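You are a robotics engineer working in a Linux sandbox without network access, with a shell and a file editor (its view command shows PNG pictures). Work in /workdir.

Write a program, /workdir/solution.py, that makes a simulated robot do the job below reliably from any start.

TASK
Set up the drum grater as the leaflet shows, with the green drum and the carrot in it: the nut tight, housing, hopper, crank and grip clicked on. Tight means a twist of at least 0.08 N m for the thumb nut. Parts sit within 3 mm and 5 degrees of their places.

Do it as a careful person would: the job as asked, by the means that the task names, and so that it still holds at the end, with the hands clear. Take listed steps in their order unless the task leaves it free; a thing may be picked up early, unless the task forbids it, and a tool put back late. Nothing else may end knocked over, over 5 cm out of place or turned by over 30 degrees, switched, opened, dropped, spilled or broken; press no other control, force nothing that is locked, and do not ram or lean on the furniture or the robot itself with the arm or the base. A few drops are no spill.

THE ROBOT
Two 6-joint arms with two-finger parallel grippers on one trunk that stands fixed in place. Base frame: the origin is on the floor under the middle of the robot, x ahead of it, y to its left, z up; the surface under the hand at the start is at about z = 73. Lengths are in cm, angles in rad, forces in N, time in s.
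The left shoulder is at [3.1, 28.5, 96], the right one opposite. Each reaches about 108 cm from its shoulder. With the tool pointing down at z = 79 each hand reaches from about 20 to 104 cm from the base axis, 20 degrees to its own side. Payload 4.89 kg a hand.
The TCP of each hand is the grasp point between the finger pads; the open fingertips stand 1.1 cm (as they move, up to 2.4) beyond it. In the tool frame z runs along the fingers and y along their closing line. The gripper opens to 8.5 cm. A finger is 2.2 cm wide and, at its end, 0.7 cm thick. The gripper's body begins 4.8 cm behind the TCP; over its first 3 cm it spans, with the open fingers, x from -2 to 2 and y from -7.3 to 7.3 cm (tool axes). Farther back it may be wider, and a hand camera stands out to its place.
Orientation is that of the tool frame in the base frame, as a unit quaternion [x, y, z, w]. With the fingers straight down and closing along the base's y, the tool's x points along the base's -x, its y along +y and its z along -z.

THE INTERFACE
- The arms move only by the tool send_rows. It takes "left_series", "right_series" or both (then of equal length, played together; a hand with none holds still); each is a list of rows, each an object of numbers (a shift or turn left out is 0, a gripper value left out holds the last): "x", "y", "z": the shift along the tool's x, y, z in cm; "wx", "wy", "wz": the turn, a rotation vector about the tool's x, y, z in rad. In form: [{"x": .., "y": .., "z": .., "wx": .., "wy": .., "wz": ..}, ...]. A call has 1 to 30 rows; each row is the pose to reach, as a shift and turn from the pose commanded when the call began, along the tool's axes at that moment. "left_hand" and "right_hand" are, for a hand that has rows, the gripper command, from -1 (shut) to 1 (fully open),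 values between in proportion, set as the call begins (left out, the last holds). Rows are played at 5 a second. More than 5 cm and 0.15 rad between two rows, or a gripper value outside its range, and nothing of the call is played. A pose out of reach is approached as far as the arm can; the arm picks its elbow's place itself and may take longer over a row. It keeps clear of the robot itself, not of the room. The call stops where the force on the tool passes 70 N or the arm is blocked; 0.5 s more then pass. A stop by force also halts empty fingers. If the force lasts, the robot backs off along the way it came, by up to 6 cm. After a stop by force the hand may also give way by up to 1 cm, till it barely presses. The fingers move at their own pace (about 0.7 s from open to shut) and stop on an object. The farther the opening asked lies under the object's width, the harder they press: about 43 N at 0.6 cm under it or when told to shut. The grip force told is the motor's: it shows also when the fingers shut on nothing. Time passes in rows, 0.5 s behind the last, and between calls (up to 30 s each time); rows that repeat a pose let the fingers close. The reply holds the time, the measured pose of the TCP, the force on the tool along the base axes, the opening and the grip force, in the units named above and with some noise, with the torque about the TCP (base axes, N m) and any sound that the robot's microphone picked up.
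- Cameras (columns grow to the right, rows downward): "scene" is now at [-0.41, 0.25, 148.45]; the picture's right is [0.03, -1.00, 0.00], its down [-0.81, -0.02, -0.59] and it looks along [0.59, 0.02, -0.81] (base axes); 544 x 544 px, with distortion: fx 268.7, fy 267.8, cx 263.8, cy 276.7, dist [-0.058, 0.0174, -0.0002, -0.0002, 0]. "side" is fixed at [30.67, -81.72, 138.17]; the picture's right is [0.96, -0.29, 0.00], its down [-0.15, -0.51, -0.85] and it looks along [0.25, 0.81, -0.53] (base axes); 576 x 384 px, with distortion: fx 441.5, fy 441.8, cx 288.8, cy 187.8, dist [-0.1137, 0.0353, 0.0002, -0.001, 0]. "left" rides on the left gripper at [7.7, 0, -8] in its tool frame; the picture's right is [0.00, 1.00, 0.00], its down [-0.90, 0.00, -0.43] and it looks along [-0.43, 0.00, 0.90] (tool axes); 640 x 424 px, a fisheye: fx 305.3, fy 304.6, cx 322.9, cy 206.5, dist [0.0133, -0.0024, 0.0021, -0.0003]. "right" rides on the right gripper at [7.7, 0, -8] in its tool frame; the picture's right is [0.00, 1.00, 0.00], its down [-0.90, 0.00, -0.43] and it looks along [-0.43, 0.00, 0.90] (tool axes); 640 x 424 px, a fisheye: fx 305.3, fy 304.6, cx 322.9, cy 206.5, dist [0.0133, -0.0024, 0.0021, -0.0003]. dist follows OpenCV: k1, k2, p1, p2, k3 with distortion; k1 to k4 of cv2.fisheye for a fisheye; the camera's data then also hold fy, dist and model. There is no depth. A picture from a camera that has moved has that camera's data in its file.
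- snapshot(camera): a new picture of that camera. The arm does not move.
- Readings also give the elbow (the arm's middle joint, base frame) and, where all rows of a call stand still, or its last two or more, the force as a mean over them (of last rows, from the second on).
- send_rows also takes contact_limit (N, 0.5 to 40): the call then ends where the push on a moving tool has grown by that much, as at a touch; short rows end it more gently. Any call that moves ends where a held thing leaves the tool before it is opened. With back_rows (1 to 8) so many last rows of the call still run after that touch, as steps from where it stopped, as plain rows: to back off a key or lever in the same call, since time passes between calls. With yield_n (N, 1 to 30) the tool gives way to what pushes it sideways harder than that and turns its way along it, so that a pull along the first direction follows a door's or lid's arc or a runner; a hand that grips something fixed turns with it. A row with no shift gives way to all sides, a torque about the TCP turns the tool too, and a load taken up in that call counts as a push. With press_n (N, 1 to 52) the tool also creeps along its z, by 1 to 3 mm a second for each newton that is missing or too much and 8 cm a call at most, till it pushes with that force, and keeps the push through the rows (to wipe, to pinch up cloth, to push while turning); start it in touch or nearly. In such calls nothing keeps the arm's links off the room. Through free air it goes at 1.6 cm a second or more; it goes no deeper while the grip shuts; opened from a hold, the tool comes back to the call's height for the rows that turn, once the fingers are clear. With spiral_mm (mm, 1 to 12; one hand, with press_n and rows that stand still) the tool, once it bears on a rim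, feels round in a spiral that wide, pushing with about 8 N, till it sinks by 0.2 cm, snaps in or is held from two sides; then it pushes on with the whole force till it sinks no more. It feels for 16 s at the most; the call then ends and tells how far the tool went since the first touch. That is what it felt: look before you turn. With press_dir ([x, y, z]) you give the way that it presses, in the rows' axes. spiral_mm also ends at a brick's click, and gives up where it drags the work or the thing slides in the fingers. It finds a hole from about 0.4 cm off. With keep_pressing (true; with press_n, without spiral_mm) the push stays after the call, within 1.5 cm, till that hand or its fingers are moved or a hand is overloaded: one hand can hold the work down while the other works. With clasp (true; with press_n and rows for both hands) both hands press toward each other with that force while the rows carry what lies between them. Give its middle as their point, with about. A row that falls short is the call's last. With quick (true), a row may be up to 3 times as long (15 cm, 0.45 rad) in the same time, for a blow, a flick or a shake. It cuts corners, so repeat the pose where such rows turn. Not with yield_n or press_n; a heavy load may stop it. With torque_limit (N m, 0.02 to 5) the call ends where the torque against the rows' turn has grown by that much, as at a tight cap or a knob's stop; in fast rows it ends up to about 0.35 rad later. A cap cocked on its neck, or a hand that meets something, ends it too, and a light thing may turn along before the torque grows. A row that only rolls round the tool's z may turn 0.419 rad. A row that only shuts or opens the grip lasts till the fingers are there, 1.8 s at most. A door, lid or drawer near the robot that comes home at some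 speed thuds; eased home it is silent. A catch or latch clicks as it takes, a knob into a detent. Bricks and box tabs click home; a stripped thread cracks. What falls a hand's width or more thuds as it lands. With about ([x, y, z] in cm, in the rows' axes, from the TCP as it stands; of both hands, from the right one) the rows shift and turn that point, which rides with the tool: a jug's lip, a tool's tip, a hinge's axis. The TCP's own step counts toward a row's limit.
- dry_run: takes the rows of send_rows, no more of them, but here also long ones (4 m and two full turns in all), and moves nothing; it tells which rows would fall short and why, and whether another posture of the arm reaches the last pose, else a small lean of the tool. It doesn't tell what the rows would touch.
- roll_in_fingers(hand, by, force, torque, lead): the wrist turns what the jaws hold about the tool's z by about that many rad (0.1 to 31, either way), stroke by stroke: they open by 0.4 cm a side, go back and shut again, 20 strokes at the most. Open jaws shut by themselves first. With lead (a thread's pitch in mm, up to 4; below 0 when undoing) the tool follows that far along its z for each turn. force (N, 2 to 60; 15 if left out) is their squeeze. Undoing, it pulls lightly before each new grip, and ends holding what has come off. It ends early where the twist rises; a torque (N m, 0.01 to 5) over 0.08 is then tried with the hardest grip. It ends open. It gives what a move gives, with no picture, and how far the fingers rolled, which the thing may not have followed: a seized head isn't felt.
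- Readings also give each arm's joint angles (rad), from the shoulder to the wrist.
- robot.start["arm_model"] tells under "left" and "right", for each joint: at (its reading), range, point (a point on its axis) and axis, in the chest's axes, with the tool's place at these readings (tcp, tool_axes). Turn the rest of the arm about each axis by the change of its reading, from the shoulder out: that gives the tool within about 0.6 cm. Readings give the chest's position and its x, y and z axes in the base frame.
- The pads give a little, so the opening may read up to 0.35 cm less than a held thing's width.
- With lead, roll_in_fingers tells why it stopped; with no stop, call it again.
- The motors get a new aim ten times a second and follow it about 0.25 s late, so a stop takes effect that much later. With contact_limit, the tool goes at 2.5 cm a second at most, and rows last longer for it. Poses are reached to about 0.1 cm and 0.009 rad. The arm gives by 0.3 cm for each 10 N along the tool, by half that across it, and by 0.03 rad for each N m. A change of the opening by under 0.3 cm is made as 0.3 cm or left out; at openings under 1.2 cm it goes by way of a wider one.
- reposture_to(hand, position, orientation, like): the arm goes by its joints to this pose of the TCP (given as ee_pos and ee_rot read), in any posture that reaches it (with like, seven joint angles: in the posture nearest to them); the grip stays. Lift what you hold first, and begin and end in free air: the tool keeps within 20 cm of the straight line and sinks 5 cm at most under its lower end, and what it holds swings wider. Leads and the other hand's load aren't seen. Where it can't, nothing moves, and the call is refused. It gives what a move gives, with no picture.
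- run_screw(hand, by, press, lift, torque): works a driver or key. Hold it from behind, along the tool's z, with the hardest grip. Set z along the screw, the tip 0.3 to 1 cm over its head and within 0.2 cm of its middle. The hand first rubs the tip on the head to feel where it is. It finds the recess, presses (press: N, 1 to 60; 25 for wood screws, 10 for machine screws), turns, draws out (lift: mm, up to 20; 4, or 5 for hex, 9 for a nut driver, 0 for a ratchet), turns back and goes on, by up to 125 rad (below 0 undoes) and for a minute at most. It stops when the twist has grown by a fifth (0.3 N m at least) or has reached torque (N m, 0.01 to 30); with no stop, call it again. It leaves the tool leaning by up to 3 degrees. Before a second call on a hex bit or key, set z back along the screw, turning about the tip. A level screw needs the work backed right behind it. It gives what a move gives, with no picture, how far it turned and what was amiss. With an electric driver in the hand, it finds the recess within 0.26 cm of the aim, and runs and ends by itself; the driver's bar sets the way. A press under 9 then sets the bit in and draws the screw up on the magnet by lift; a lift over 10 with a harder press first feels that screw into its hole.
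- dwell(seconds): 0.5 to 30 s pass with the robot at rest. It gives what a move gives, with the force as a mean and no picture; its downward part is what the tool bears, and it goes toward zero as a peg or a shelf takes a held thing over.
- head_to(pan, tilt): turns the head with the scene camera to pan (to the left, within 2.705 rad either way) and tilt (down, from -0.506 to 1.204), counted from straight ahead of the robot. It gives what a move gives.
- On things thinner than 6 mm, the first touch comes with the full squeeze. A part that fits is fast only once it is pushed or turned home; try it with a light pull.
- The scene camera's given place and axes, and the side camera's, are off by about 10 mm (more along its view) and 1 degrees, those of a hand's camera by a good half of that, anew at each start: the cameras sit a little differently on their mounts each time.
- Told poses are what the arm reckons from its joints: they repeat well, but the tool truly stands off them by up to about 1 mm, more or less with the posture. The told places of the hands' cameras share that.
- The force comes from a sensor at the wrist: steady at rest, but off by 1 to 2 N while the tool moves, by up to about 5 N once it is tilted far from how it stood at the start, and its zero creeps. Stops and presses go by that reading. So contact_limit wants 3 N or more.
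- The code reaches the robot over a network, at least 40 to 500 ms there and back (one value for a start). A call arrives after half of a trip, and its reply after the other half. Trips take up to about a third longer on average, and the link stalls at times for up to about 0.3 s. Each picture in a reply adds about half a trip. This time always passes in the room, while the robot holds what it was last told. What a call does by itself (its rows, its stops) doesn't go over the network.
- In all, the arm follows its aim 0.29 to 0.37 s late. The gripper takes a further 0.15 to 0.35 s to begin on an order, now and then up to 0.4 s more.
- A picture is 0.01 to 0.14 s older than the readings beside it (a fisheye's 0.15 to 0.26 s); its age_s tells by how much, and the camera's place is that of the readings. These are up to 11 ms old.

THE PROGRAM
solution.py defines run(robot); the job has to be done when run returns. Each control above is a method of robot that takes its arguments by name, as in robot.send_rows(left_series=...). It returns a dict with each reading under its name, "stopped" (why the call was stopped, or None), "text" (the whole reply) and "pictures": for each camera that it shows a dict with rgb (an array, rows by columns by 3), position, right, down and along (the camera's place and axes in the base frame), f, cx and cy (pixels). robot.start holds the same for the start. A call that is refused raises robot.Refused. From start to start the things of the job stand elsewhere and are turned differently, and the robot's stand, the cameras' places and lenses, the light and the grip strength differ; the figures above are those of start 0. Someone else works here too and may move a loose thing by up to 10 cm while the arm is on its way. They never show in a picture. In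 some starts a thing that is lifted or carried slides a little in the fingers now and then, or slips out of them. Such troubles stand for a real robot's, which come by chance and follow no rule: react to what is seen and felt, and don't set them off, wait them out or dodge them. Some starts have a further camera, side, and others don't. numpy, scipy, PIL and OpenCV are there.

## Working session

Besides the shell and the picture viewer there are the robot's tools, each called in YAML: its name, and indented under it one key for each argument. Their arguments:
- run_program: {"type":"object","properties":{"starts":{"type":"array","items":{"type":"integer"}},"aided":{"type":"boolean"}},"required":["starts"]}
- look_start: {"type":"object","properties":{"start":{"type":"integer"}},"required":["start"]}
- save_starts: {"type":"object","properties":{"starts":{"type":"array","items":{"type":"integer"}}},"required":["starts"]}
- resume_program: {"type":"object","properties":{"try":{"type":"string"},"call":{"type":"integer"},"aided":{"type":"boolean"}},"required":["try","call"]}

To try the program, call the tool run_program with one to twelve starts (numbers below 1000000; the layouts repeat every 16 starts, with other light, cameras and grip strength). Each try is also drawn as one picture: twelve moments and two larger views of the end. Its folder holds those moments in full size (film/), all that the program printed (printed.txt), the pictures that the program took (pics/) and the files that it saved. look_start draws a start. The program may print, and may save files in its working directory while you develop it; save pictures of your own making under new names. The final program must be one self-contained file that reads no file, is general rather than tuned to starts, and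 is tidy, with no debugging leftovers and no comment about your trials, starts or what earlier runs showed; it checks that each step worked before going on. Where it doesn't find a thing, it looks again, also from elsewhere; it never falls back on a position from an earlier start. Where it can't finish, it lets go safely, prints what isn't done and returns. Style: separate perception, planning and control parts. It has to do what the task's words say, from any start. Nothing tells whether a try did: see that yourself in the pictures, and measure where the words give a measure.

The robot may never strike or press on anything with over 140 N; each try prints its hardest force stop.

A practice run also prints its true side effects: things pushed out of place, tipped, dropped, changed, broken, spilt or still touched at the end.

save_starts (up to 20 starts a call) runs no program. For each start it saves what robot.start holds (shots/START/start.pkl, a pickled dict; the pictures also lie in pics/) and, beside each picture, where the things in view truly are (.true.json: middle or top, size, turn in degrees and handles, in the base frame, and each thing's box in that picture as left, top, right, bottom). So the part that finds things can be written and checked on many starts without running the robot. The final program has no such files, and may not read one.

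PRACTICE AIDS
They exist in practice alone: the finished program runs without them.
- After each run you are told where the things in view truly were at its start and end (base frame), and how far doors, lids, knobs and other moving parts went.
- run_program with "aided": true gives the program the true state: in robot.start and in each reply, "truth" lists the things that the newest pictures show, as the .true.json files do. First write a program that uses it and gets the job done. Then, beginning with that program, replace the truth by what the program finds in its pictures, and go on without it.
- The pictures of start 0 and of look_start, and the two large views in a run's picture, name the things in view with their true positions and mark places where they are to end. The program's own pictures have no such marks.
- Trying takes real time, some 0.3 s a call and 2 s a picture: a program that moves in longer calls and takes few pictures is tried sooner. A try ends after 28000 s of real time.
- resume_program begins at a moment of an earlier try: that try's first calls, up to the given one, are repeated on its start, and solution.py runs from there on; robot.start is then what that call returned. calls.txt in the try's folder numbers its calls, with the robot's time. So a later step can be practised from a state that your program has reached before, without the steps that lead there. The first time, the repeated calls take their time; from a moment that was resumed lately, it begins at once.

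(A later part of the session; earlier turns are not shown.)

```bash
cd /workdir; cat src/70_survey.py; cat dev/run_dev.py; cat dev/mk.sh
```

```text
PLAY = {   # how far a fitted part may be off its seat: along its axes, and about them
    'housing': (0.05, 0.004),
    'drum': ((0.06, 0.06, 0.04), (0.01, 0.01, 0.1)),
    'crank': ((0.04, 0.04, 0.08), (0.008, 0.008, 0.2)),
}


class Scout:
    """Moves the cameras and tells the world what they find."""

    def __init__(self, body):
        self.body, self.world = body, body.world
        self.views = []
        self.last_seen = {}   # by name, near which point a part got lost
        self.unconfirmed = {}   # by name, where a search has found a part that has not yet been seen from nearby
        self.refuted = {name: [] for name in SEATS}
        self.vain_searches = dict.fromkeys(SEATS, 0)
        self.sides = {name: itertools.cycle((0, 30 * DEG, -30 * DEG)) for name in SEATS}   # whence to examine a part next
        self.gripped = {}   # by hand, how its part lay in the fingers when they shut or when it last slid
        self.usual_fit = {}   # by hand, how good a fit its own camera gives of that

    def look(self, hand, point, distance, heading, slant):
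        """A picture of a point from about this side and this far, or None if the camera cannot get there."""
        world = self.world
        wishes = sorted(itertools.product((0, 12, -12, 25, -25, 45, -45, 70, -70), (0, 8, -8, 16, 26), (0, 3, 7, 12), (0, 40, -40, 90, -90)),
                        key=lambda w: abs(w[0]) / 25 + abs(w[1]) / 10 + w[2] / 4 + abs(w[3]) / 50)
        tools = np.array([camera_at(point, slanted(heading + h * DEG, slant + s * DEG), distance + d, r * DEG) for h, s, d, r in wishes])
        q = world.arms[hand].solve(tools)
        space = Space(world, hand)
        usable = [i for i in np.nonzero(strain(q) < 0.9)[0][:250]]
        tries = 0
        for i in usable:
            if tries < 4 and space.clearance(q[i], world.gaps[hand], world.held[hand])[0] > 1.5:
                tries += 1
                try:
                    self.body.travel(hand, tools[i])
                except Setback as setback:
                    if str(setback) != 'no free path':
                        raise
                    continue
                return self.body.picture(hand)
        return None

    def heading_from(self, hand, point):
        arm = self.world.arms[hand]
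        x, y, _ = point - arm.base * arm.mirror
        return np.arctan2(y, x)

    def find_stand(self):
        """Finds the stand from afar."""
        body, world = self.body, self.world
        for hand in HANDS:
            body.park(hand)
        views = []
        for x, y in ((62, 10), (75, 22), (50, 25), (68, -5)):
            for hand, side in zip(HANDS, (1, -1)):
                point = np.array([x, y * side, world.level])
                views += filter(None, [self.look(hand, point, 40, -0.8 * side, 28 * DEG)])
            fit, T = locate_stand(views, world.level)
            if fit > (0.65 if len(views) <= 2 else SURE):
                break
        else:
            raise Setback('the stand is not to be seen')
        world.board = world.poses['stand'] = T
        for view in views:
            view.balance(board_points(world.board))
        self.views = views

    def survey(self):
        """Pictures of the whole work place, and close ones of the stand, which set the cameras' mounts right."""
        body, world = self.body, self.world
        for name, (_, along) in BYSTANDERS.items():
            world.poses['unexplored:' + name] = world.stand @ shift(along, 32, -BOARD_THICK)
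        ahead = np.arctan2(world.stand[1, 1], world.stand[0, 1])
        close = []
        for hand, side in zip(HANDS, (-1, 1)):
            body.park(other(hand))
            for x, y in ((31, -13), (31, 10), (10, 12), (10, -14)):
                point = carry(world.stand, np.array([x * side - 2.0, y, 0]))
                heading = (ahead + self.heading_from(hand, point)) / 2
                self.views += filter(None, [self.look(hand, point, 27, heading, 20 * DEG)])
            point = carry(world.stand, np.array([-3.0, 0, 3]))
            for around, slant, distance in ((-45, 35, 20), (15, 12, 21), (75, 42, 19)):
                close += filter(None, [self.look(hand, point, distance, ahead + side * around * DEG, slant * DEG)])
        self.views += close
        stand = refine(SHAPES['stand'], world.stand, self.views[:2] + close, ROUGH, UPRIGHT, calibrate=True)
        world.board = world.poses['stand'] = refine(SHAPES['stand'], stand, self.views, FINE, UPRIGHT, calibrate=True)
        world.level = world.board[2, 3]

    def find_bystander(self, name):
        """Finds the leaflet or the pot. Till then the arms keep out of its whole side of the table."""
        world, zone = self.world, self.world.poses['unexplored:' + name]
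        fit, T = locate_bystander(name, zone, self.views)
        if fit < LIKELY:
            point = carry(zone, np.array([0, -12.0, 5]))
            hand = self.free_hand(point)
            views = [self.look(hand, point, 40, self.heading_from(hand, point) + side * 20 * DEG, 50 * DEG) for side in (-1, 1)]
            fit, T = locate_bystander(name, zone, list(filter(None, views)) + self.views)
        if fit > LIKELY - 0.1:
            del world.poses['unexplored:' + name]
            world.poses[name] = T

    def take_stock(self):
        """Finds the things behind the board and all loose parts."""
        world = self.world
        for name in BYSTANDERS:
            self.find_bystander(name)
        for name in LOOSE_PARTS:
            fit, T = locate(world, name, self.views, work_spots(world))
            if fit > LIKELY:
                world.poses[name] = T
                if name in RESTING_ON:
                    world.poses[name.split()[-1] + ' rack:' + name] = rack_under(world, name)

    def lose(self, name):
        """Notes that a part is not where it was thought to be."""
        T = self.world.poses.pop(name)
        if name in self.unconfirmed:
            self.refuted[name].append(self.unconfirmed.pop(name))
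        else:
            self.last_seen[name] = carry(T, SHAPES[name].centre)

    def hunt(self, name):
        """Searches for a part in new pictures: near where it was last, then everywhere."""
        world, seat, vain = self.world, SEATS[name], self.vain_searches[name]
        if vain > 2:
            raise Setback(f'the {name} is lost')
        rounds = [[carry(world.board, np.array([x, y, 0.0])) for x in xs for y in ys]
                  for xs, ys in (((-33, -12, 8, 29), (-13, 11)), ((-45, -22, -2, 18, 38), (-20, 16)))]
        if name in self.last_seen:
            rounds.insert(0, [self.last_seen[name] + np.array([x, y, 0]) for x, y in ((-5, 6), (-5, -6), (6, 0))])
        near_seat = np.linalg.norm(self.last_seen.get(name, np.inf) - seat.home(world)[:3, 3]) < 12
        in_seat = [shift(-seat.way(world) * d) @ seat.home(world) for d in np.linspace(0, seat.lead + seat.drop, 4)]
        if near_seat:
            views = self.look_at_seat(name, 20 * DEG)
            self.measure_base(name, views)
            fit, T = settle(name, in_seat, views, world.blockers(name))[0]
            if fit > LIKELY and seat.begun(world, T):
                world.poses[name] = T
                return
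        for n, points in enumerate(rounds):
            views = []
            for point in points:
                hand = self.free_hand(point)
                point = np.array([*point[:2], world.level])
                heading = self.heading_from(hand, point) + 0.5 * (n % 2) - 0.5 * vain
                views += filter(None, [self.look(hand, point, 27, heading, (15 + 10 * vain) * DEG)])
            fit, T = locate(world, name, views, work_spots(world, points, 20), guesses=in_seat, refuted=self.refuted[name])
            if fit > SURE or fit > LIKELY and (n or vain):
                world.poses[name] = T
                if not seat.begun(world, T):
                    self.unconfirmed[name] = T
                return
        self.vain_searches[name], self.refuted[name] = vain + 1, []
        raise Setback(f'the {name} is not to be seen')

    def free_hand(self, point):
        """The free hand nearest to a point; the other one makes way."""
        hand = min((h for h in HANDS if not self.world.busy(h)), key=lambda h: point[1] * self.world.arms[h].mirror[1])
        self.body.park(other(hand))
        return hand

    def examine(self, hand, name):
        """Measures a loose part from nearby, each time from other sides; gives the pictures."""
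        world, shape = self.world, SHAPES[name]
        T = world.poses[name]
        middle = carry(T, shape.centre)
        heading = self.heading_from(hand, middle) + next(self.sides[name])
        self.body.park(other(hand))
        views = [self.look(hand, middle, 15 + 0.6 * shape.radius, heading + side * 50 * DEG, 32 * DEG) for side in (-1, 1)]
        views = [view for view in views if view]
        if not views:
            raise Setback(f'no camera gets near the {name}')
        fit, found = locate(world, name, views, [middle[:2]], 3.0, [T, T @ turn(X * np.pi, shape.centre)])
        if fit < LIKELY:
            self.lose(name)
            raise Setback(f'the {name} was moved')
        self.unconfirmed.pop(name, None)
        found = min(ends_swapped(name, found), key=lambda P: angle_between(P[:3, 2], T[:3, 2]))
        world.poses[name] = measure_lying(world, name, found, views)
        return views

    def review(self, name, views):
        """Looks whether the loose parts round one of them are still in their places; tells whether any was moved."""
        world, moved = self.world, False
        for neighbour in LOOSE_PARTS:
            T = world.poses.get(neighbour)
            if T is None or neighbour == name or neighbour in world.fitted or apart(T, world.poses[name])[0] > 20:
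                continue
            centre = SHAPES[neighbour].centre
            if best_views(views, carry(T, centre), 1) and settle(neighbour, [T], views, world.blockers(neighbour))[0][0] < 0.25:
                fit, found = locate(world, neighbour, views, work_spots(world, [T[:3, 3]], 14))
                if fit > SURE and len(best_views(views, carry(found, centre), 2)) == 2:
                    world.poses[neighbour], moved = found, True
        return moved

    def confirm(self, name, views):
        """Checks by the last of some views that a loose part is still in its place, and measures it by all."""
        world, shape = self.world, SHAPES[name]
        T = world.poses[name]
        blockers = in_the_way(world.blockers(name), views, carry(T, shape.centre), shape.radius)
        seen = refine(shape, T, views[-1:], FINE, stiffness(0.1, 0.02), blockers)
        if quality(shape, seen, views[-1:], blockers) < 0.3 or not alike(name, T, seen, 0.35, 8 * DEG):
            raise Setback(f'the {name} was moved')
        world.poses[name] = measure_lying(world, name, T, views)

    def fit_held(self, hand, views, start, shifts, turns):
        """(quality, pose) of a held part near a pose, within spreads across, along the closing line, and along the sight."""
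        world = self.world
        name, tool = world.held[hand][0], self.body.tool(hand)
        blockers = in_the_way(world.blockers(name), views, tool[:3, 3], SHAPES[name].radius)
        if len(views) > 1:
            blockers.append((gripper_shape(round(world.gaps[hand], 1)), tool))
        pads = carry(tool, Z * 1.5)
        prior = stiffness(shifts, turns, axes(pads - views[0].camera[:3, 3], tool[:3, 0]))
        T = refine(SHAPES[name], start, views, COARSE, prior, blockers, pivot=carry(inverse(start), pads))
        return quality(SHAPES[name], T, views, blockers), T

    def fit_unslid(self, hand, views):
        return self.fit_held(hand, views, self.body.tool(hand) @ self.gripped[hand],
                             (0.08, 0.05, 0.025 * len(views)), (0.008, 0.015, 0.012))

    def fit_slid(self, hand, views):
        tool, name = self.body.tool(hand), self.world.held[hand][0]
        guesses = [tool @ self.gripped[hand]] + slid_candidates(name, tool, self.gripped[hand], self.world.gaps[hand], views)
        return max((self.fit_held(hand, views, T, (0.4, 0.1, 0.4), (0.05, 0.3, 0.05)) for T in guesses), key=lambda r: r[0])

    def follow_held(self, hand, views):
        """Measures how the part lies in the fingers; tells whether that is still about as it was."""
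        name, tool = self.world.held[hand][0], self.body.tool(hand)
        expected = tool @ self.gripped[hand]
        fit, T = self.fit_unslid(hand, views)
        if fit < self.usual_fit[hand] - 0.1 or not alike(name, expected, T, 0.2, 3 * DEG):
            best = self.fit_slid(hand, views)
            fit, T = best if best[0] > fit + 0.08 else (fit, T)
        self.world.held[hand] = name, inverse(tool) @ T
        return fit > 0.3 and alike(name, expected, T, 0.45, 6 * DEG)

    def find_held(self, hand):
        """Finds out with both hands' cameras how a part lies in the fingers; tells whether it was seen there."""
        body, world = self.body, self.world
        name = world.held[hand][0]
        body.park(other(hand))
        tools = showing_poses(world, hand)
        q = world.arms[hand].solve(tools)
        body.travel(hand, tools[np.nanargmin(strain(q) + 0.2 * np.abs(q - world.joints[hand]).sum(axis=1))], margin=2.4)
        middle = carry(world.where(name), SHAPES[name].centre)
        views = list(filter(None, [self.look(other(hand), middle, 16 + SHAPES[name].radius, FACING[other(hand)], 65 * DEG)]))
        views.insert(0, body.picture(hand))
        unslid, slid = self.fit_unslid(hand, views), self.fit_slid(hand, views)
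        fit, T = slid if slid[0] > unslid[0] + 0.03 else unslid
        self.gripped[hand] = inverse(body.tool(hand)) @ T
        self.usual_fit[hand] = self.fit_unslid(hand, views[:1])[0]
        world.held[hand] = name, self.gripped[hand]
        return fit > LIKELY

    def measure_stand(self, views):
        """Measures the stand anew, which a push may have shifted; gives the quality of the fit."""
        world = self.world
        shape = SHAPES['stand with housing' if 'housing' in world.fitted else 'stand']
        blockers = in_the_way(world.blockers('stand', 'housing') if 'housing' in world.fitted else world.blockers('stand'),
                              views, carry(world.stand, shape.centre), shape.radius)
        T = refine(shape, world.stand, views, COARSE, stiffness((0.15, 0.15, 0.08), (0.001, 0.001, 0.008)), blockers)
        fit = quality(shape, T, views, blockers)
        if fit < LIKELY + 0.05 and not any(world.held.values()):
            found = relocate_stand(world, shape, views, [] if len(world.fitted) > 1 else blockers)
            fit, T = found if found[0] > max(LIKELY, fit + 0.1) else (fit, T)
        world.move('stand', T)
        return fit

    def check_stand(self):
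        """Looks whether the stand is still in its place."""
        point = carry(self.world.stand, np.array([-3.0, 0, 3]))
        hand = self.free_hand(point)
        views = [self.look(hand, point, 28, self.heading_from(hand, point) + side * 30 * DEG, 35 * DEG) for side in (-1, 1)]
        if any(views):
            self.measure_stand([view for view in views if view])

    def measure_fitted(self, name, views, shifts, turns, shortfalls=(0,)):
        """Measures a part that lies within some spreads of its seat, however rolled; gives the quality of the fit."""
        world, shape = self.world, SHAPES[name]
        T, expected, way = world.poses[name], seated_pose(world, name), SEATS[name].way(world)
        blockers = in_the_way(world.blockers(name), views, carry(T, shape.centre), shape.radius)
        fits = [refine(shape, shift(-short * way) @ T, views, COARSE, stiffness(shifts, turns, T[:3, :3]), blockers, expected,
                       pivot=shape.centre * Z) for short in shortfalls]
        fit, T = max(((quality(shape, T, views, blockers) - 0.1 * short, T) for T, short in zip(fits, shortfalls)), key=lambda r: r[0])
        if fit > 0.2:
            world.move(name, T)
        return fit

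    def measure_base(self, name, views):
        """Measures the parts that lead from the stand to a part's seat."""
        base = SEATS[name].base
        if base == 'stand':
            self.measure_stand(views)
        else:
            self.measure_base(base, views)
            self.measure_fitted(base, views, *PLAY[base])

    def look_at_seat(self, name, aside=0.0):
        """Pictures that show how far a part is in its seat."""
        world = self.world
        home = SEATS[name].home(world)
        middle = carry(home, Z * 6.0 if name == 'drum' else SHAPES[name].centre)
        ahead = np.arctan2(world.stand[1, 1], world.stand[0, 1]) + aside
        hand = 'left' if name == 'bowl' else 'right'
        self.body.park(other(hand))
        sides = ((0, 0), (90, 6)) if name == 'carrot' else ((-10, 45), (-70, 45)) if name == 'bowl' else ((10, 55), (70, 55))
        views = [self.look(hand, middle, 17, ahead + around * DEG, slant * DEG) for around, slant in sides]
        return [view for view in views if view]

    def measure_in_seat(self, name, views):
        """Measures a part that lies in its seat or a little short of it; gives the quality of the fit."""
        self.measure_base(name, views)
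        fit = self.measure_fitted(name, views, 0.3, (0.05, 0.05, 0.1), (0, 0.4, 0.8))
        return 1.5 * fit if name == 'drum' else fit   # the housing hides most of the drum

    def standing_proud(self, name, views):
        """Whether the views show a part short of its seat by the way that it goes as it clicks."""
        return self.measure_in_seat(name, views) < 0.3 or SEATS[name].miss(self.world, self.world.poses[name])[0] > 0.12

    def seated(self, name, views):
        """Whether the views show a part in its seat."""
        world = self.world
        fit = self.measure_in_seat(name, views)
        short, aside, tilt = SEATS[name].miss(world, world.poses[name])
        if fit < 0.2:
            self.lose(name)
        return fit > 0.3 and np.hypot(short, aside) < SEATS[name].play and tilt < 0.3 * SEATS[name].play


# ---- development harness
import pickle,time,os,sys,traceback
from PIL import Image
np.set_printoptions(precision=3,suppress=True,linewidth=200)
LOG=open('log.txt','w'); _print=print; IMS=[]
def print(*a):
    LOG.write(' '.join(f'{x:.3f}' if isinstance(x,float) else str(x) for x in a)+'\n'); LOG.flush()
def overlay(view,items,sz=240,pad=20):
    tr=[Trace(s,T,view,3,b) for s,T,b in items]
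    px=np.concatenate([t.pixels for t in tr])
    if len(px)==0: return np.zeros((sz,sz,3),np.uint8)
    centre=(px.min(0)+px.max(0))/2; half=(px.max(0)-px.min(0)).max()/2+pad
    k=sz/(2*half); M=np.array([[k,0,sz/2-k*centre[0]],[0,k,sz/2-k*centre[1]]])
    im=cv2.warpAffine(view.rgb,M,(sz,sz),flags=cv2.INTER_CUBIC)
    for t in tr:
        g,f=t.match(1.0)
        for p,q in zip(t.pixels@M[:,:2].T+M[:,2],f):
            cv2.circle(im,(int(p[0]*16),int(p[1]*16)),14,(0,255,0) if q>.25 else (0,90,255),-1,cv2.LINE_AA,4)
    return im[::-1,::-1].copy()
class Proxy:
    def __init__(s,robot): s.r=robot; s.n=0; s.start=robot.start; s.Refused=robot.Refused; s.raw=[]
    def __getattr__(s,k):
        f=getattr(s.r,k)
        def call(**kw):
            if time.time()-T0>CAP: raise TimeoutError('cap')
            try: r=f(**kw)
            except s.Refused as e:
                print('  # REFUSED',e,{a:(b[:2] if 'series' in a else b) for a,b in kw.items()}); checkpoint(f'ref{s.n}',s,JOB.body); raise
            s.n+=1
            if k=='snapshot':
                s.raw.append((s.n,kw['camera'],r['pictures'][kw['camera']],W.gaps.get(kw['camera']))); print(f'  #{s.n} pic',kw['camera']); r.get('heard') and print('  # heard in snapshot',r['heard']); return r
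            h='right' if ('right_series' in kw or kw.get('hand')=='right') else 'left'
            opts={a:(np.round(b,2) if not isinstance(b,(str,bool)) else b) for a,b in kw.items() if 'series' not in a}
            R=W.stand[:3,:3] if 'stand' in W.poses else np.eye(3)
            rows=len(kw.get(h+'_series',[]))
            known={'t','stopped','text','pictures','chest position','chest axes','head pan, tilt','truth'}
            extra={a:b for a,b in r.items() if a not in known and not a.startswith(('left','right','stopped'))}
            print(f'  #{s.n} t{r["t"]:.0f} {k if k!="send_rows" else ""} {h[0]}{rows}',' '.join(f'{a}={b}' for a,b in opts.items()),'F',np.round(np.array(r[h+'_force'])@R,1),'M',np.round(np.array(r[h+'_wrist_torque'])@R,2),'gap',r[h+'_finger_gap'],'P',carry(inverse(W.board),np.array(r[h+'_ee_pos'])).round(2) if (len(opts) or rows==4) and 'stand' in W.poses else '',('LF %s %s LP %s'%(np.round(np.array(r['left_force'])@R,1),np.round(np.array(r['left_wrist_torque'])@R,2),carry(inverse(W.board),np.array(r['left_ee_pos'])).round(2))) if W.steadying and (len(opts) or 'left_series' in kw and h=='right') else '',(r['stopped'] or '').replace('the force on the tool changed by as much as was asked','TOUCH').split('; the commanded')[0],extra or '')
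            if os.path.exists('/workdir/dev/TEXT') and ('spiral_mm' in opts or k!='send_rows'): print('     ',[l for l in r['text'].split('\n') if not l.startswith(('left','right','chest','head','t:'))])
            return r
        return call
def hook(cls,name,after):
    f=getattr(cls,name)
    def g(self,*a,**k):
        before={n:W.where(n) for n in list(W.poses)+[h[0] for h in W.held.values() if h]}
        r=f(self,*a,**k); after(r,before,*a,**k); return r
    setattr(cls,name,g)
def show(label,name,views,before,q=None,pic=True):
    T=W.where(name); B=nearest_twin(name,before[name],T) if name in before else T; R=W.stand[:3,:3]
    d=offset(B,T,SHAPES[name].centre); bl=in_the_way(W.blockers(name),views,T[:3,3],SHAPES[name].radius+3)
    print(f' {label} {name} im{len(IMS)} q','%.2f'%(quality(SHAPES[name],T,views,bl) if q is None else q),'moved',(d[:3]@R).round(2),(d[3:]@R/DEG).round(1),'at',carry(inverse(W.board),T[:3,3]).round(2))
    for v in views if pic else []:
        im=overlay(v,[(SHAPES[name],T,bl)]); cv2.putText(im,f'{len(IMS)} {label} {name}',(3,14),0,.5,(255,255,0),1,cv2.LINE_AA); IMS.append(im)
hook(Scout,'examine',lambda r,b,hand,name:show('examine',name,r,b))
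hook(Scout,'confirm',lambda r,b,name,views:show('confirm',name,views[-1:],b))
hook(Scout,'follow_held',lambda r,b,hand,views:show('held' if r else 'SLID',W.held[hand][0],views,b))
_fs=Scout.fit_slid
def fs(self,hand,views):
    r=_fs(self,hand,views); CUR['views']=views; u=self.fit_unslid(hand,views); d=offset(self.gripped[hand],inverse(W.tools[hand])@r[1],carry(inverse(self.gripped[hand]),Z*1.5))
    print(' fit_slid',len(views),'views unslid %.2f slid %.2f'%(u[0],r[0]),'by',d[:3].round(2),(d[3:]/DEG).round(0),'gap',W.gaps[hand]); return r
Scout.fit_slid=fs
hook(Scout,'find_held',lambda r,b,hand:show('FOUND' if r else 'NOTFOUND',W.held[hand][0],CUR['views'],b))
hook(Scout,'measure_fitted',lambda r,b,name,views,sh,tu,*a:show('fitted' if sh!=0.3 else 'seated',name,views[-1:] if sh!=0.3 else views,b,r,pic=sh==0.3 or name==CUR.get('base')))
hook(Scout,'measure_stand',lambda r,b,views:show('stand','stand',views[-1:],b,r,pic=CUR.get('base')=='stand'))
hook(Scout,'seated',lambda r,b,name,views:print(' SEATED',name,r,np.round(SEATS[name].miss(W,W.poses[name])*np.array([1,1,1/DEG]),2) if name in W.poses else 'lost'))
hook(Fitter,'advance',lambda r,b,hand,name,beyond:print(' advanced',name,'short',JOB.fitter.short_of(name)))
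hook(Fitter,'slide_in',lambda r,b,hand,name:print(' slid in',name,r,'short',JOB.fitter.short_of(name)))
hook(Fitter,'push_harder',lambda r,b,hand,name,most:print(' CLICK',name,r,'grip force',JOB.body.reading['left_grasp_force'],JOB.body.reading['right_grasp_force']))
hook(Fitter,'press_home',lambda r,b,name:print(' PRESSED HOME',name,r))
hook(Fitter,'squeeze_grip',lambda r,b:print(' SQUEEZED',r))
hook(Fitter,'screw_on',lambda r,b,hold,begun:print(' SCREWED',r,'short',JOB.fitter.short_of('nut')))
hook(Handler,'hand_over',lambda r,b,giver:print(' HANDED OVER by',giver,r))
hook(Scout,'hunt',lambda r,b,name:print(' HUNTED',name,carry(inverse(W.board),W.poses[name][:3,3]),W.poses[name][2,:3]))
hook(Scout,'review',lambda r,b,name,views:r and print(' REVIEW moved'))
hook(Handler,'pick',lambda r,b,name,hold,views:print(' picked',name,hold.hand,'tilt',hold.grasp.tilt,'w',hold.grasp.width,'open',hold.opening))
CUR={}; CAP=6000; MAXREC=99
def finish(proxy,body):
    pickle.dump(dict(raw=proxy.raw,mounts={h:m.error for h,m in body.mounts.items()}),open('raw.pkl','wb'))
    for k in range(0,len(IMS),40):
        ims=IMS[k:k+40]; S=np.zeros((240*-(-len(ims)//8),1920,3),np.uint8)
        for i,m in enumerate(ims): S[i//8*240:i//8*240+240,i%8*240:i%8*240+240]=m
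        Image.fromarray(S).save(f'ov{k//40}.png')
def world_state(w): return dict(w.__dict__,arms={h:a.__dict__ for h,a in w.arms.items()})
def checkpoint(tag,proxy,body):
    print(f'== {tag} after call {proxy.n} real {time.time()-T0:.0f} cpu {time.process_time():.0f}')
    pickle.dump(dict(scout={k:v for k,v in JOB.scout.__dict__.items() if k not in ('body','world','views','sides')},grasps={h:g.__dict__ for h,g in JOB.handler.grasps.items()},world=world_state(W),mounts={h:m.error for h,m in body.mounts.items()},n=proxy.n),open(f'ck_{tag}.pkl','wb'))
def restore(path,proxy):
    D=pickle.load(open(path,'rb')); w=World.__new__(World); w.__dict__.update(D['world']); arms={}
    for h,d in w.arms.items(): arms[h]=Arm.__new__(Arm); arms[h].__dict__.update(d)
    w.arms=arms; w.__dict__.setdefault('balked',[])
    if 'board' not in w.__dict__:
        w.board=w.stand; w.level=w.board[2,3]; w.fitted=['stand','bowl','housing','drum']; w.poses['drum']=w.where('drum'); w.held['left']=None; w.steadying=True
    job=Job(proxy,w); proxy.n=D['n']
    for h in HANDS: job.body.mounts[h].error=D['mounts'][h]
    job.scout.__dict__.update(D.get('scout',{}))
    for h,g in D.get('grasps',{}).items(): job.handler.grasps[h]=Grasp(**g)
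    return job
_step=Job.step
def step(self,name):
    CUR['base']=SEATS[name].base; checkpoint(name,self.body.robot,self.body); _step(self,name)
Job.step=step
_rec=Job.recover
def rec(self,name,afresh):
    checkpoint(f'rec{self.body.robot.n}',self.body.robot,self.body); CUR['recs']=CUR.get('recs',[])+[name]
    if CUR['recs'].count(name)>MAXREC: raise TimeoutError('enough')
    _rec(self,name,afresh)
Job.recover=rec
_sw=Screwing.swing_to
def sw(self,goal,step,**o):
    a=self.angle; T=self.body.tool(self.hand); N=turn(self.axis*a,self.centre)@self.nominal; d=inverse(N)@T
    print(f'   swing {a:.2f} -> {goal:.2f} step {step} of {self.first:.1f}..{self.last:.1f} off',d[:3,3].round(2),rotation_vector(d).round(3),'q',W.joints[self.hand].round(2)); return _sw(self,goal,step,**o)
Screwing.swing_to=sw
_init=Job.__init__
def init(self,robot,world=None):
    global W,JOB
    _init(self,robot,world); W=self.world; JOB=self
Job.__init__=init
_run=run
def run(robot):
    global T0
    proxy=Proxy(robot); T0=time.time()
    try:
        if not TODO: _run(proxy)
        else:
            job=restore(RESUME,proxy) if RESUME else Job(proxy)
            if not RESUME: job.prepare()
            for name in TODO: job.step(name)
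        checkpoint('end',proxy,JOB.body)
    except Exception:
        print(traceback.format_exc()); _print(traceback.format_exc()[-400:])
    finally:
        finish(proxy,JOB.body); _print('real',round(time.time()-T0),'cpu',round(time.process_time()))
#!/bin/bash
# usage: mk.sh "bowl housing" [resume checkpoint]
cd /workdir; echo "TODO='$1'.split(); RESUME='$2'" > /tmp/cfg.py; shift; shift; dev/build.sh dev/run_dev.py /tmp/cfg.py "$@"
```

```bash
cd /workdir; cat dev/sub.py; grep -n "nut" src/12_parts.py src/42_world.py src/50_find.py; cat dev/t30.py; cat dev/t31.py; cat /tmp/x.py
```

```text
def sub(p,*pairs):
    p='/workdir/'+p; s=open(p).read()
    for a,b in pairs:
        assert a in s,(p,a)
        s=s.replace(a,b)
    open(p,'w').write(s)
def between(p,a,b,new):
    p='/workdir/'+p; s=open(p).read(); i=s.index(a); j=s.index(b,i) if b else len(s)
    open(p,'w').write(s[:i]+new+s[j:])
src/12_parts.py:52:    'nut': Shape([Solid([(0, 1.2), (0.4, 1.2), (0.4, 0), (1.36, 0), (1.42, 0.22), (1.42, 0.93), (1.3, 1.56),
src/12_parts.py:86:    'nut': [Z, -Z, X],
src/50_find.py:3:LOOSE_PARTS = ('housing', 'bowl', 'drum', 'spare drum', 'hopper', 'pusher', 'carrot', 'crank', 'nut', 'grip', 'bush')
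# parts dropped near their seats: is there a route, any hold, or nothing?
exec(open('/workdir/dev/lib.py').read())
def load(path):
    D=pickle.load(open(path,'rb')); w=World.__new__(World); w.__dict__.update(D['world']); arms={}
    for h,d in w.arms.items(): arms[h]=Arm.__new__(Arm); arms[h].__dict__.update(d)
    w.arms=arms; w.__dict__.setdefault('balked',[]); w.steadying=False; w.held=dict.fromkeys(HANDS)
    w.joints={h:w.arms[h].solve(PARKED[h])[0] for h in HANDS}; w.gaps=dict.fromkeys(HANDS,6.0); w.tools=dict(PARKED); true_up(w); return w
def drop(w,name,rng,spread=5.0):
    shape=SHAPES[name]; seat=SEATS[name]
    tree=cKDTree(np.concatenate([carry(T,t.skin) for t,T in w.things([name])]))
    mid=carry(seat.home(w),shape.centre)-seat.way(w)*(seat.lead+3)
    while True:
        k=rng.integers(len(RESTS[name])); up=RESTS[name][k]
        spot=np.array([*(mid[:2]+rng.normal(0,spread,2)),w.level])
        spot[2]+=PLATE_TOP*(w.off_plate(spot)<-0.5)-BOARD_THICK*(w.off_board(spot)>0)
        R=(turn(Z*rng.uniform(0,7))@turn(swing(up,Z) if up[2]>-0.999 else X*np.pi))[:3,:3]
        rise=-((shape.corners-shape.centre)@R[2]).min(); T=pose(R,spot+Z*rise-R@shape.centre)
        o=carry(T,shape.skin)
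        if (o[:,2]-w.ground(o)).min()<-0.1: continue
        hi=o[o[:,2]>spot[2]+0.3]
        if tree.query(hi)[0].min()>0.25 and (spot[2]>w.level+1 or w.off_plate(o[o[:,2]<w.level+1.6]).min()>0) and np.linalg.norm(spot[:2]-w.poses.get('bowl' if name!='bowl' else 'x',shift(0,0,0))[:2,3])>4: return k,T
RUNS=[r.replace('027_start101','028_start117') for r in sorted(glob.glob('/workdir/runs/02[6-9]_start*'))]+['/workdir/runs/053_start60']
def cases(name,n):
    for i in range(n):
        rng=np.random.default_rng(i); run=RUNS[i%len(RUNS)]; w=load(f'{run}/ck_{name}.pkl'); k,w.poses[name]=drop(w,name,rng); yield i,run.split('_start')[1],k,w
if __name__=='__main__':
  for name in sys.argv[2:]:
    tally={}
    for i,run,k,w in cases(name,int(sys.argv[1])):
        t=time.time(); cost,take,leave=plan_transfer(w,name)
        kind='route' if take else 'hold' if any(Site(Space(w,h,[name],making_way=True),name,w.poses[name],-lifting_way(w,name)).best() for h in HANDS) else 'none'
        tally[kind]=tally.get(kind,0)+1
        if kind!='route': print(' ',name,i,'start',run,'rest',k,kind,carry(inverse(w.stand)@w.poses[name],SHAPES[name].centre).round(1),round(time.time()-t,1),flush=True)
    print(name,tally,flush=True)
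exec(open('/workdir/dev/t30.py').read().split("if __name__")[0])
def corner(point,closing,down,width,reach,cost,tilts=(0,30,45,60)):
    return [g for t in tilts for g in pinches(point,closing,down,width,{t,-t},((reach-1.1*np.sin(t*DEG))/np.cos(t*DEG),),cost)]
skin=SHAPES['crank'].skin
def only_pads(g):
    local = carry(inverse(g.tool), skin)
    return (box_distance(local, gripper_boxes(round(g.width, 1))[4:]).min() > 0.15 and box_distance(local, gripper_boxes(round(g.opening(1.0), 1))).min() > 0.05)
F={}
for x in (2.5,3.4,4.6):
    F[f'armZ{x}']=[g for s in (Y,-Y) for g in corner([x,0,0.35],Z,s,0.7,0.45,2)]
    F[f'armY{x}']=corner([x,0,0.35],Y,-Z,0.98,0.22,2)
F['hubZ']=[g for s in (Y,-Y) for g in corner([0,0,0.6],Z,s,1.19,0.6,2)]
F['hubY']=corner([0,0,0.65],Y,-Z,1.96,0.45,2)
F['pin']=[g for c in (X,Y,X+Y,X-Y) for g in corner([6.4,0,2.0],c,-Z,0.74,0.9,2)]
F['pinside']=[g for s in (Y,-Y) for g in corner([6.4,0,1.9],X,s,0.74,0.3,2)]
F['endZ']=[g for s in (Y,-Y) for g in corner([6.4,0,1.39],Z,s,2.78,0.3,2)]
F={k:[g for g in v if only_pads(g)] for k,v in F.items()}; print({k:len(v) for k,v in F.items()},len(grasps_of('crank')))
for i,run,k,w in cases('crank',100):
    S={h:Space(w,h,['crank'],making_way=True) for h in HANDS}; way=-lifting_way(w,'crank')
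    if any(Site(S[h],'crank',w.poses['crank'],way).best() for h in HANDS): continue
    ok=[n for n,G in F.items() if G and any(Site(S[h],'crank',w.poses['crank'],way,grasps=G).best() for h in HANDS)]
    print(i,run,'rest',k,carry(inverse(w.stand)@w.poses['crank'],SHAPES['crank'].centre).round(1),ok,flush=True)

def run(robot):
    global T0
    proxy=Proxy(robot); T0=time.time()
    job=restore('/workdir/runs/053_start59/ck_grip.pkl',proxy); w,body=job.world,job.body; h='right'
    seat=SEATS['nut']; axis,centre=seat.way(w),seat.home(w)[:3,3]
    def st(l):
        T=body.tool(h); print(l,'q',w.joints[h].round(3),'solve',w.arms[h].solve(T)[0].round(3),'z.axis',np.cross(T[:3,2],axis).round(3),'pos',carry(inverse(w.stand),T[:3,3]).round(2),'gap',w.gaps[h])
    st('start'); print(robot.start['text']); N=body.tool(h)
    body.rest(h,1,4.4); st('opened')
    A=np.linspace(0,-5.6,15)[1:]
    print(w.arms[h].solve([turn(axis*a,centre)@N for a in A]).round(2))
    print(body.play(h,[turn(axis*a,centre)@N for a in A],quick=True)); st('back'); print(body.reading['text'])
    d=inverse(turn(axis*-5.6,centre)@N)@body.tool(h); print(d[:3,3],rotation_vector(d))
    body.rest(h,3); st('rest')
    d=inverse(turn(axis*-5.6,centre)@N)@body.tool(h); print(d[:3,3],rotation_vector(d))
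```

```bash
cd /workdir; cat src/42_world.py
```

```text
TABLE_HEIGHT = 73.0
PARKED = {hand: pose(axes(-Z, -X), (42, 44 * side, 106)) for hand, side in zip(HANDS, (1, -1))}


class World:
    """What is known about where things are."""

    def __init__(self, start):
        self.arms = {hand: Arm(start, hand) for hand in HANDS}
        self.joints, self.tools, self.gaps = {}, {}, {}
        self.held = {hand: None for hand in HANDS}   # (name, the part's pose in the tool frame)
        self.steadying = False                       # whether the left hand holds the drum still in the housing
        self.poses = {}
        self.fitted = ['stand']
        self.balked = []                             # (hand, tool pose) that a hand has failed to reach or to grip at
        self.level = TABLE_HEIGHT + BOARD_THICK
        self.board = None                            # the stand's first pose, which tells where the board lies

    @property
    def stand(self):
        return self.poses['stand']

    def busy(self, hand):
        return bool(self.held[hand]) or hand == 'left' and self.steadying

    def holder(self, name):
        return next((hand for hand, held in self.held.items() if held and held[0] == name), None)

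    def posed(self, hold):
        """A copy of the world in which a hand has a hold."""
        world = copy.copy(self)
        world.joints = {**self.joints, hold.hand: self.arms[hold.hand].solve(hold.tool)[0]}
        world.gaps = {**self.gaps, hold.hand: hold.grasp.width}
        return world

    def off_board(self, points):
        """How far points lie outside the board's outline; below zero on the board."""
        return (np.abs(carry(inverse(self.board), points)[..., :2] - BOARD_MIDDLE) - BOARD_HALF).max(axis=-1)

    def off_plate(self, points):
        """The same for the stand's plate."""
        return (np.abs(carry(inverse(self.stand), points)[..., :2] - PLATE_MIDDLE) - PLATE_HALF).max(axis=-1)

    def ground(self, points):
        """The height of the board, the table or the robot's trunk under points."""
        if self.board is None:
            return np.full(points.shape[:-1], self.level + 10)
        height = self.level - BOARD_THICK * (self.off_board(points) > 0.25)
        return np.where(points[..., 0] < 20, 81.0, height)

    def levels(self, spot, reach):
        """The heights on which a thing within reach of a spot may lie."""
        point = np.array([*spot, self.level])
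        outside = self.off_board(point)
        return [self.level + rise for rise, near in ((0, outside < reach), (-BOARD_THICK, outside > -reach),
                                                     (PLATE_TOP, self.off_plate(point) < reach / 2)) if near]

    def things(self, without=()):
        """(shape, pose) of everything that is not in a hand."""
        return [(SHAPES[name.split(':')[0]], T) for name, T in self.poses.items() if name not in without]

    def vague(self):
        """The things whose form is known only roughly."""
        return [name for name in self.poses if ':' in name or name == 'pot']

    def blockers(self, *names):
        """(shape, pose) of the things whose form is known well enough to tell what they hide of some parts."""
        carried = [(SHAPES[held[0]], self.tools[hand] @ held[1]) for hand, held in self.held.items() if held and held[0] not in names]
        return self.things([*names, *self.vague()]) + carried

    def where(self, name):
        """The pose of a part, whether it lies somewhere or is in a hand."""
        hand = self.holder(name)
        return self.tools[hand] @ self.held[hand][1] if hand else self.poses[name]

    def move(self, name, T):
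        """Notes a new pose of a part; what is fitted to it goes along."""
        change = T @ inverse(self.poses[name])
        self.poses[name] = T
        for part in self.fitted[1:]:
            if SEATS[part].base == name:
                self.move(part, change @ self.poses[part])


def arm_balls(arm, q):
    """The tool's poses, and balls (centres, radii) that cover the arm up to the gripper, for rows of joint angles."""
    T, points = arm.forward(q)
    base, elbow, end, first, second = points.transpose(1, 0, 2)
    across, link = (first - end) / arm.aside, (second - first) / arm.wrist
    z = T[:, :3, 2]
    chains = [(base + 13.8 * across, elbow + 13.8 * across, 7, 6.2), (elbow, end, 9, 5.0),
              (end - 2 * across, first, 5, 4.2), (first - 2 * link, second, 5, 4.1),
              (second - 3.3 * z, second + 11.5 * z, 7, 4.05)]
    centres = np.stack([a + share * (b - a) for a, b, n, _ in chains for share in np.linspace(0, 1, n)], axis=1)
    return T, centres, np.concatenate([np.full(n, r) for _, _, n, r in chains])


def box_distance(points, boxes):
    """How far points in the tool frame are from the nearest of some boxes; below zero inside one."""
    nearest = np.full(len(points), np.inf)
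    for T, size in boxes:
        out = np.abs((points - T[:3, 3]) @ T[:3, :3]) - size
        nearest = np.minimum(nearest, np.linalg.norm(np.maximum(out, 0), axis=1) + np.minimum(out.max(axis=1), 0))
    return nearest


@functools.lru_cache(maxsize=None)
def gripper_corners(gap):
    return np.concatenate([carry(T, BOX_CORNERS * size) for T, size in gripper_boxes(gap)])


@functools.lru_cache(maxsize=None)
def gripper_skin(gap):
    lattice = np.array(list(itertools.product(np.linspace(-1, 1, 3), np.linspace(-1, 1, 3), np.linspace(-1, 1, 5))))
    return np.concatenate([carry(T, lattice * size) for T, size in gripper_boxes(gap)])


class Space:
    """The room that one arm has, with the other arm as it stands or, if that is empty and may make way, parked."""

    FAR = 4.0

    def __init__(self, world, hand, without=(), making_way=False):
        self.world, self.hand, self.arm = world, hand, world.arms[hand]
        second = other(hand)
        held, joints = world.held[second], world.joints[second]
        if making_way and not world.busy(second):
            joints = world.arms[second].solve(PARKED[second])
        (T,), (self.balls,), self.radii = arm_balls(world.arms[second], joints)
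        clouds = [carry(where, shape.skin) for shape, where in world.things(without)]
        clouds.append(carry(T, gripper_skin(round(world.gaps[second], 1))))
        if held and held[0] not in without:
            clouds.append(carry(T @ held[1], SHAPES[held[0]].skin))
        self.points = np.concatenate(clouds)
        self.tree = cKDTree(self.points)

    def clearance(self, q, gap, load=None):
        """The least distance to anything, for rows of joint angles; the arm's links count 1 cm less.

        A load is (name, pose in the tool frame)."""
        q = np.atleast_2d(q)
        room = np.full(len(q), -1.0)
        valid = np.nonzero(~np.isnan(q).any(axis=1))[0]
        if len(valid):
            room[valid] = self._clearance(q[valid], round(gap, 1), load)
        return room

    def _clearance(self, q, gap, load):
        T, centres, radii = arm_balls(self.arm, q)
        boxes, corners = gripper_boxes(gap), gripper_corners(gap)
        if load:
            skin = SHAPES[load[0]].skin
            carried = carry(load[1], skin[::1 + len(skin) // 150])
            corners = np.concatenate([corners, carried])
        corners = corners @ T[:, :3, :3].transpose(0, 2, 1) + T[:, None, :3, 3]
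        links = np.minimum(self.tree.query(centres, distance_upper_bound=12)[0], centres[..., 2] - self.world.ground(centres))
        room = np.minimum((corners[..., 2] - self.world.ground(corners)).min(axis=1), (links - radii).min(axis=1) - 1)
        rim = corners[:, ::3]
        room = np.minimum(room, self._between(centres, radii, self.balls, self.radii) - 2)
        room = np.minimum(room, self._between(rim, 0, self.balls, self.radii) - 1.5)
        room = np.minimum(room, self._between(rim, 0, centres[:, :19], radii[:19]) - 1)
        room = np.minimum(room, self._between(centres[:, 26:], radii[26:], centres[:, :14], radii[:14]) - 1)
        if load:
            room = np.minimum(room, self.tree.query(corners[:, -len(carried):], distance_upper_bound=self.FAR)[0].min(axis=1))
        for i in np.nonzero(room > 0)[0]:
            near = self.points[self.tree.query_ball_point(carry(T[i], -5.0 * Z), 15)]
            near = (near - T[i, :3, 3]) @ T[i, :3, :3]
            near = near[(np.abs(near[:, 1]) < 10) & (near[:, 2] < 5) & (np.abs(near[:, 0]) < np.where(near[:, 2] < -5.4, 12.5, 4.5))]
            room[i] = min(room[i], box_distance(near, boxes).min(initial=2.5))
        return np.minimum(room, 2.5)

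    def fingers_blocked(self, tools, gap):
        """A quick test that finds most of the tool poses in which a finger lies in something."""
        cores = np.array(list(itertools.product((-0.72, 0.72), (gap / 2 + 0.38, -gap / 2 - 0.38),
                                                fingertip(gap) - np.array([0.38, 1.4, 3.0]))))
        cores = cores @ tools[:, :3, :3].transpose(0, 2, 1) + tools[:, None, :3, 3]
        room = np.minimum(self.tree.query(cores, distance_upper_bound=1)[0], cores[..., 2] - self.world.ground(cores))
        return room.min(axis=1) < 0.42

    @staticmethod
    def _between(centres, radii, others, other_radii):
        gaps = np.linalg.norm(centres[:, :, None] - others[..., None, :, :], axis=3) - other_radii
        return (gaps.min(axis=2) - radii).min(axis=1)

    def along(self, ways, gap, load=None):
        """The least clearance along each of several ways (arrays of tool poses), and the joint angles at their starts."""
        ways = np.asarray(ways)
        q = self.arm.solve(ways).reshape(len(ways), -1, 6)
        steady = np.abs(np.diff(q, axis=1)).max(axis=(1, 2), initial=0) < 0.9
        room = np.where(steady & ~np.isnan(q).any(axis=(1, 2)), np.inf, -1.0)
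        for i in range(q.shape[1]):
            room[room > 0] = np.minimum(room[room > 0], self.clearance(q[room > 0, i], gap, load))
        return room, q[:, 0]


def strain(q):
    """How awkward postures are: a stretched elbow, a wrist near its singular line or its ends."""
    q = np.atleast_2d(q)
    return (3 * np.maximum(0, 0.7 - q[:, 2]) + 2 * np.maximum(0, 0.35 - np.abs(np.sin(q[:, 4])))
            + 0.6 * np.maximum(0, np.abs(q[:, 5]) - 2.2) + 0.3 * np.maximum(0, np.abs(q[:, 3] - 1.8) - 1.4))


def tightness(room):
    """The cost of moving with so little clearance."""
    return np.interp(room, (0.05, 0.2, 0.6), (2.0, 0.6, 0))


def joint_line(arm, a, b, fineness=1.0):
    """Joint angles from a (left out) to b, spaced as the arm's rows may be."""
    count = max(1, int(np.ceil(np.abs(b - a).max() / 0.16 * fineness)))
    while True:
        q = a + np.linspace(0, 1, count + 1)[:, None] * (b - a)
        T = arm.forward(q)[0]
        steps = np.array([apart(A, B) for A, B in zip(T, T[1:])]).max(axis=0) / [4.4, 0.135] * fineness
        if steps.max() <= 1:
            return q[1:]
        count = max(count + 1, int(count * steps.max()))


def plan_path(space, start, goal, gap, load, margin):
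    """Postures that lead from start to goal (straight lines in joint space between them), or None."""
    arm = space.arm
    ends = space.clearance([start, goal], gap, load)
    end_points = arm.forward([start, goal])[0][:, :3, 3]

    def free(a, b):
        q = joint_line(arm, a, b, 2.5)
        away = np.linalg.norm(arm.forward(q)[0][:, None, :3, 3] - end_points, axis=2)
        needed = np.minimum(margin, (ends - 0.1 + 0.2 * away).min(axis=1))
        return all((space.clearance(q[k::3], gap, load) >= needed[k::3]).all() for k in range(min(3, len(q))))

    def ways_out(q):
        T = arm.forward(q)[0][0]
        out = [arm.solve(shift(0, 0, up) @ T @ shift(0, 0, -back))[0]
               for up, back in ((6, 0), (0, 6), (12, 0), (8, 7), (20, 0))]
        return [q] + [o for o in out if not np.isnan(o).any() and free(q, o)]

    if free(start, goal):
        return [goal]
    firsts, lasts = ways_out(start), ways_out(goal)
    pairs = sorted(itertools.product(firsts, lasts), key=lambda p: np.linalg.norm(np.diff([start, *p, goal], axis=0), axis=1).sum())
    for a, b in pairs[1:]:
        if free(a, b):
            return [a, b, goal]
    chain = grow_trees(arm, [[start, q] for q in firsts], [[goal, q] for q in lasts], free)
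    path = []
    while chain and len(chain) > 1:
        chain = chain[next((k for k in range(len(chain) - 1, 1, -1) if free(chain[0], chain[k])), 1):]
        path.append(chain[0])
    return path or None


def grow_trees(arm, forward, backward, free):
    """Grows chains of postures from both ends by random free steps until two meet; gives the joined chain, or None."""
    random, trees = np.random.default_rng(0), (forward, backward)
    weights = np.array([1, 1, 0.8, 0.4, 0.4, 0.25])
    start, goal = forward[0][0], backward[0][0]

    def nearest(tree, q):
        return min(tree, key=lambda chain: np.linalg.norm(weights * (chain[-1] - q)))

    for n, spread in enumerate(np.linspace(0.1, 0.5, 900)):
        aim = start + random.uniform() * (goal - start) + random.normal(0, spread, 6) / np.sqrt(weights)
        aim[1] -= 0.5 * spread
        chain = nearest(trees[n % 2], aim)
        q = chain[-1] + (aim - chain[-1]) * min(1, 0.35 / np.linalg.norm(weights * (aim - chain[-1])))
        if q[4] > 0.25 and np.allclose(arm.solve(arm.forward(q)[0])[0], q, atol=1e-3) and free(chain[-1], q):
            trees[n % 2].append(chain + [q])
            meeting = nearest(trees[1 - n % 2], q)
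            if free(q, meeting[-1]):
                return (chain + [q] + meeting[::-1])[::-1 if n % 2 else 1]
    return None


def roomiest_way(space, tool, gap, load):
    """The pose a few cm from a cramped one that the tool best moves straight to."""
    ways = np.array([[shift(d * direction) @ tool for d in (1, 2, 3, 4)] for direction in sphere(50) if direction[2] > -0.1])
    room = space.clearance(space.arm.solve(ways), gap, load).reshape(len(ways), -1)
    return ways[room.sum(axis=1).argmax(), -1]


def lifting_way(world, name):
    """The direction in which a loose part is taken off its place: straight up, unless something hangs over it."""
    skin = carry(world.poses[name], SHAPES[name].skin)
    tree = cKDTree(np.concatenate([carry(T, shape.skin) for shape, T in world.things([name])]))

    def cost(way):
        room = tree.query(skin[::1 + len(skin) // 400] + np.arange(1, 4.5, 0.5)[:, None, None] * way, distance_upper_bound=1)[0].min()
        return tightness(room - 0.1) + 0.5 * (1 - way[2])

    return min([Z] + [-slanted(heading * DEG, slant * DEG) for slant in (30, 55, 75) for heading in range(0, 360, 45)], key=cost)


def camera_at(point, direction, distance, roll=0.0):
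    """The tool pose whose camera looks at a point along a direction, with the tool as upright as it can be."""
    along = unit(direction)
    heading = along - Z * along[2]
    camera = pose(axes(along, np.cross(unit(heading) + Z, along)), point - along * distance)
    return camera @ turn(Z * roll) @ inverse(MOUNT)


def slanted(heading, slant):
    """The downward direction that leans by a slant toward a heading."""
    return np.array([np.cos(heading) * np.sin(slant), np.sin(heading) * np.sin(slant), -np.cos(slant)])
```

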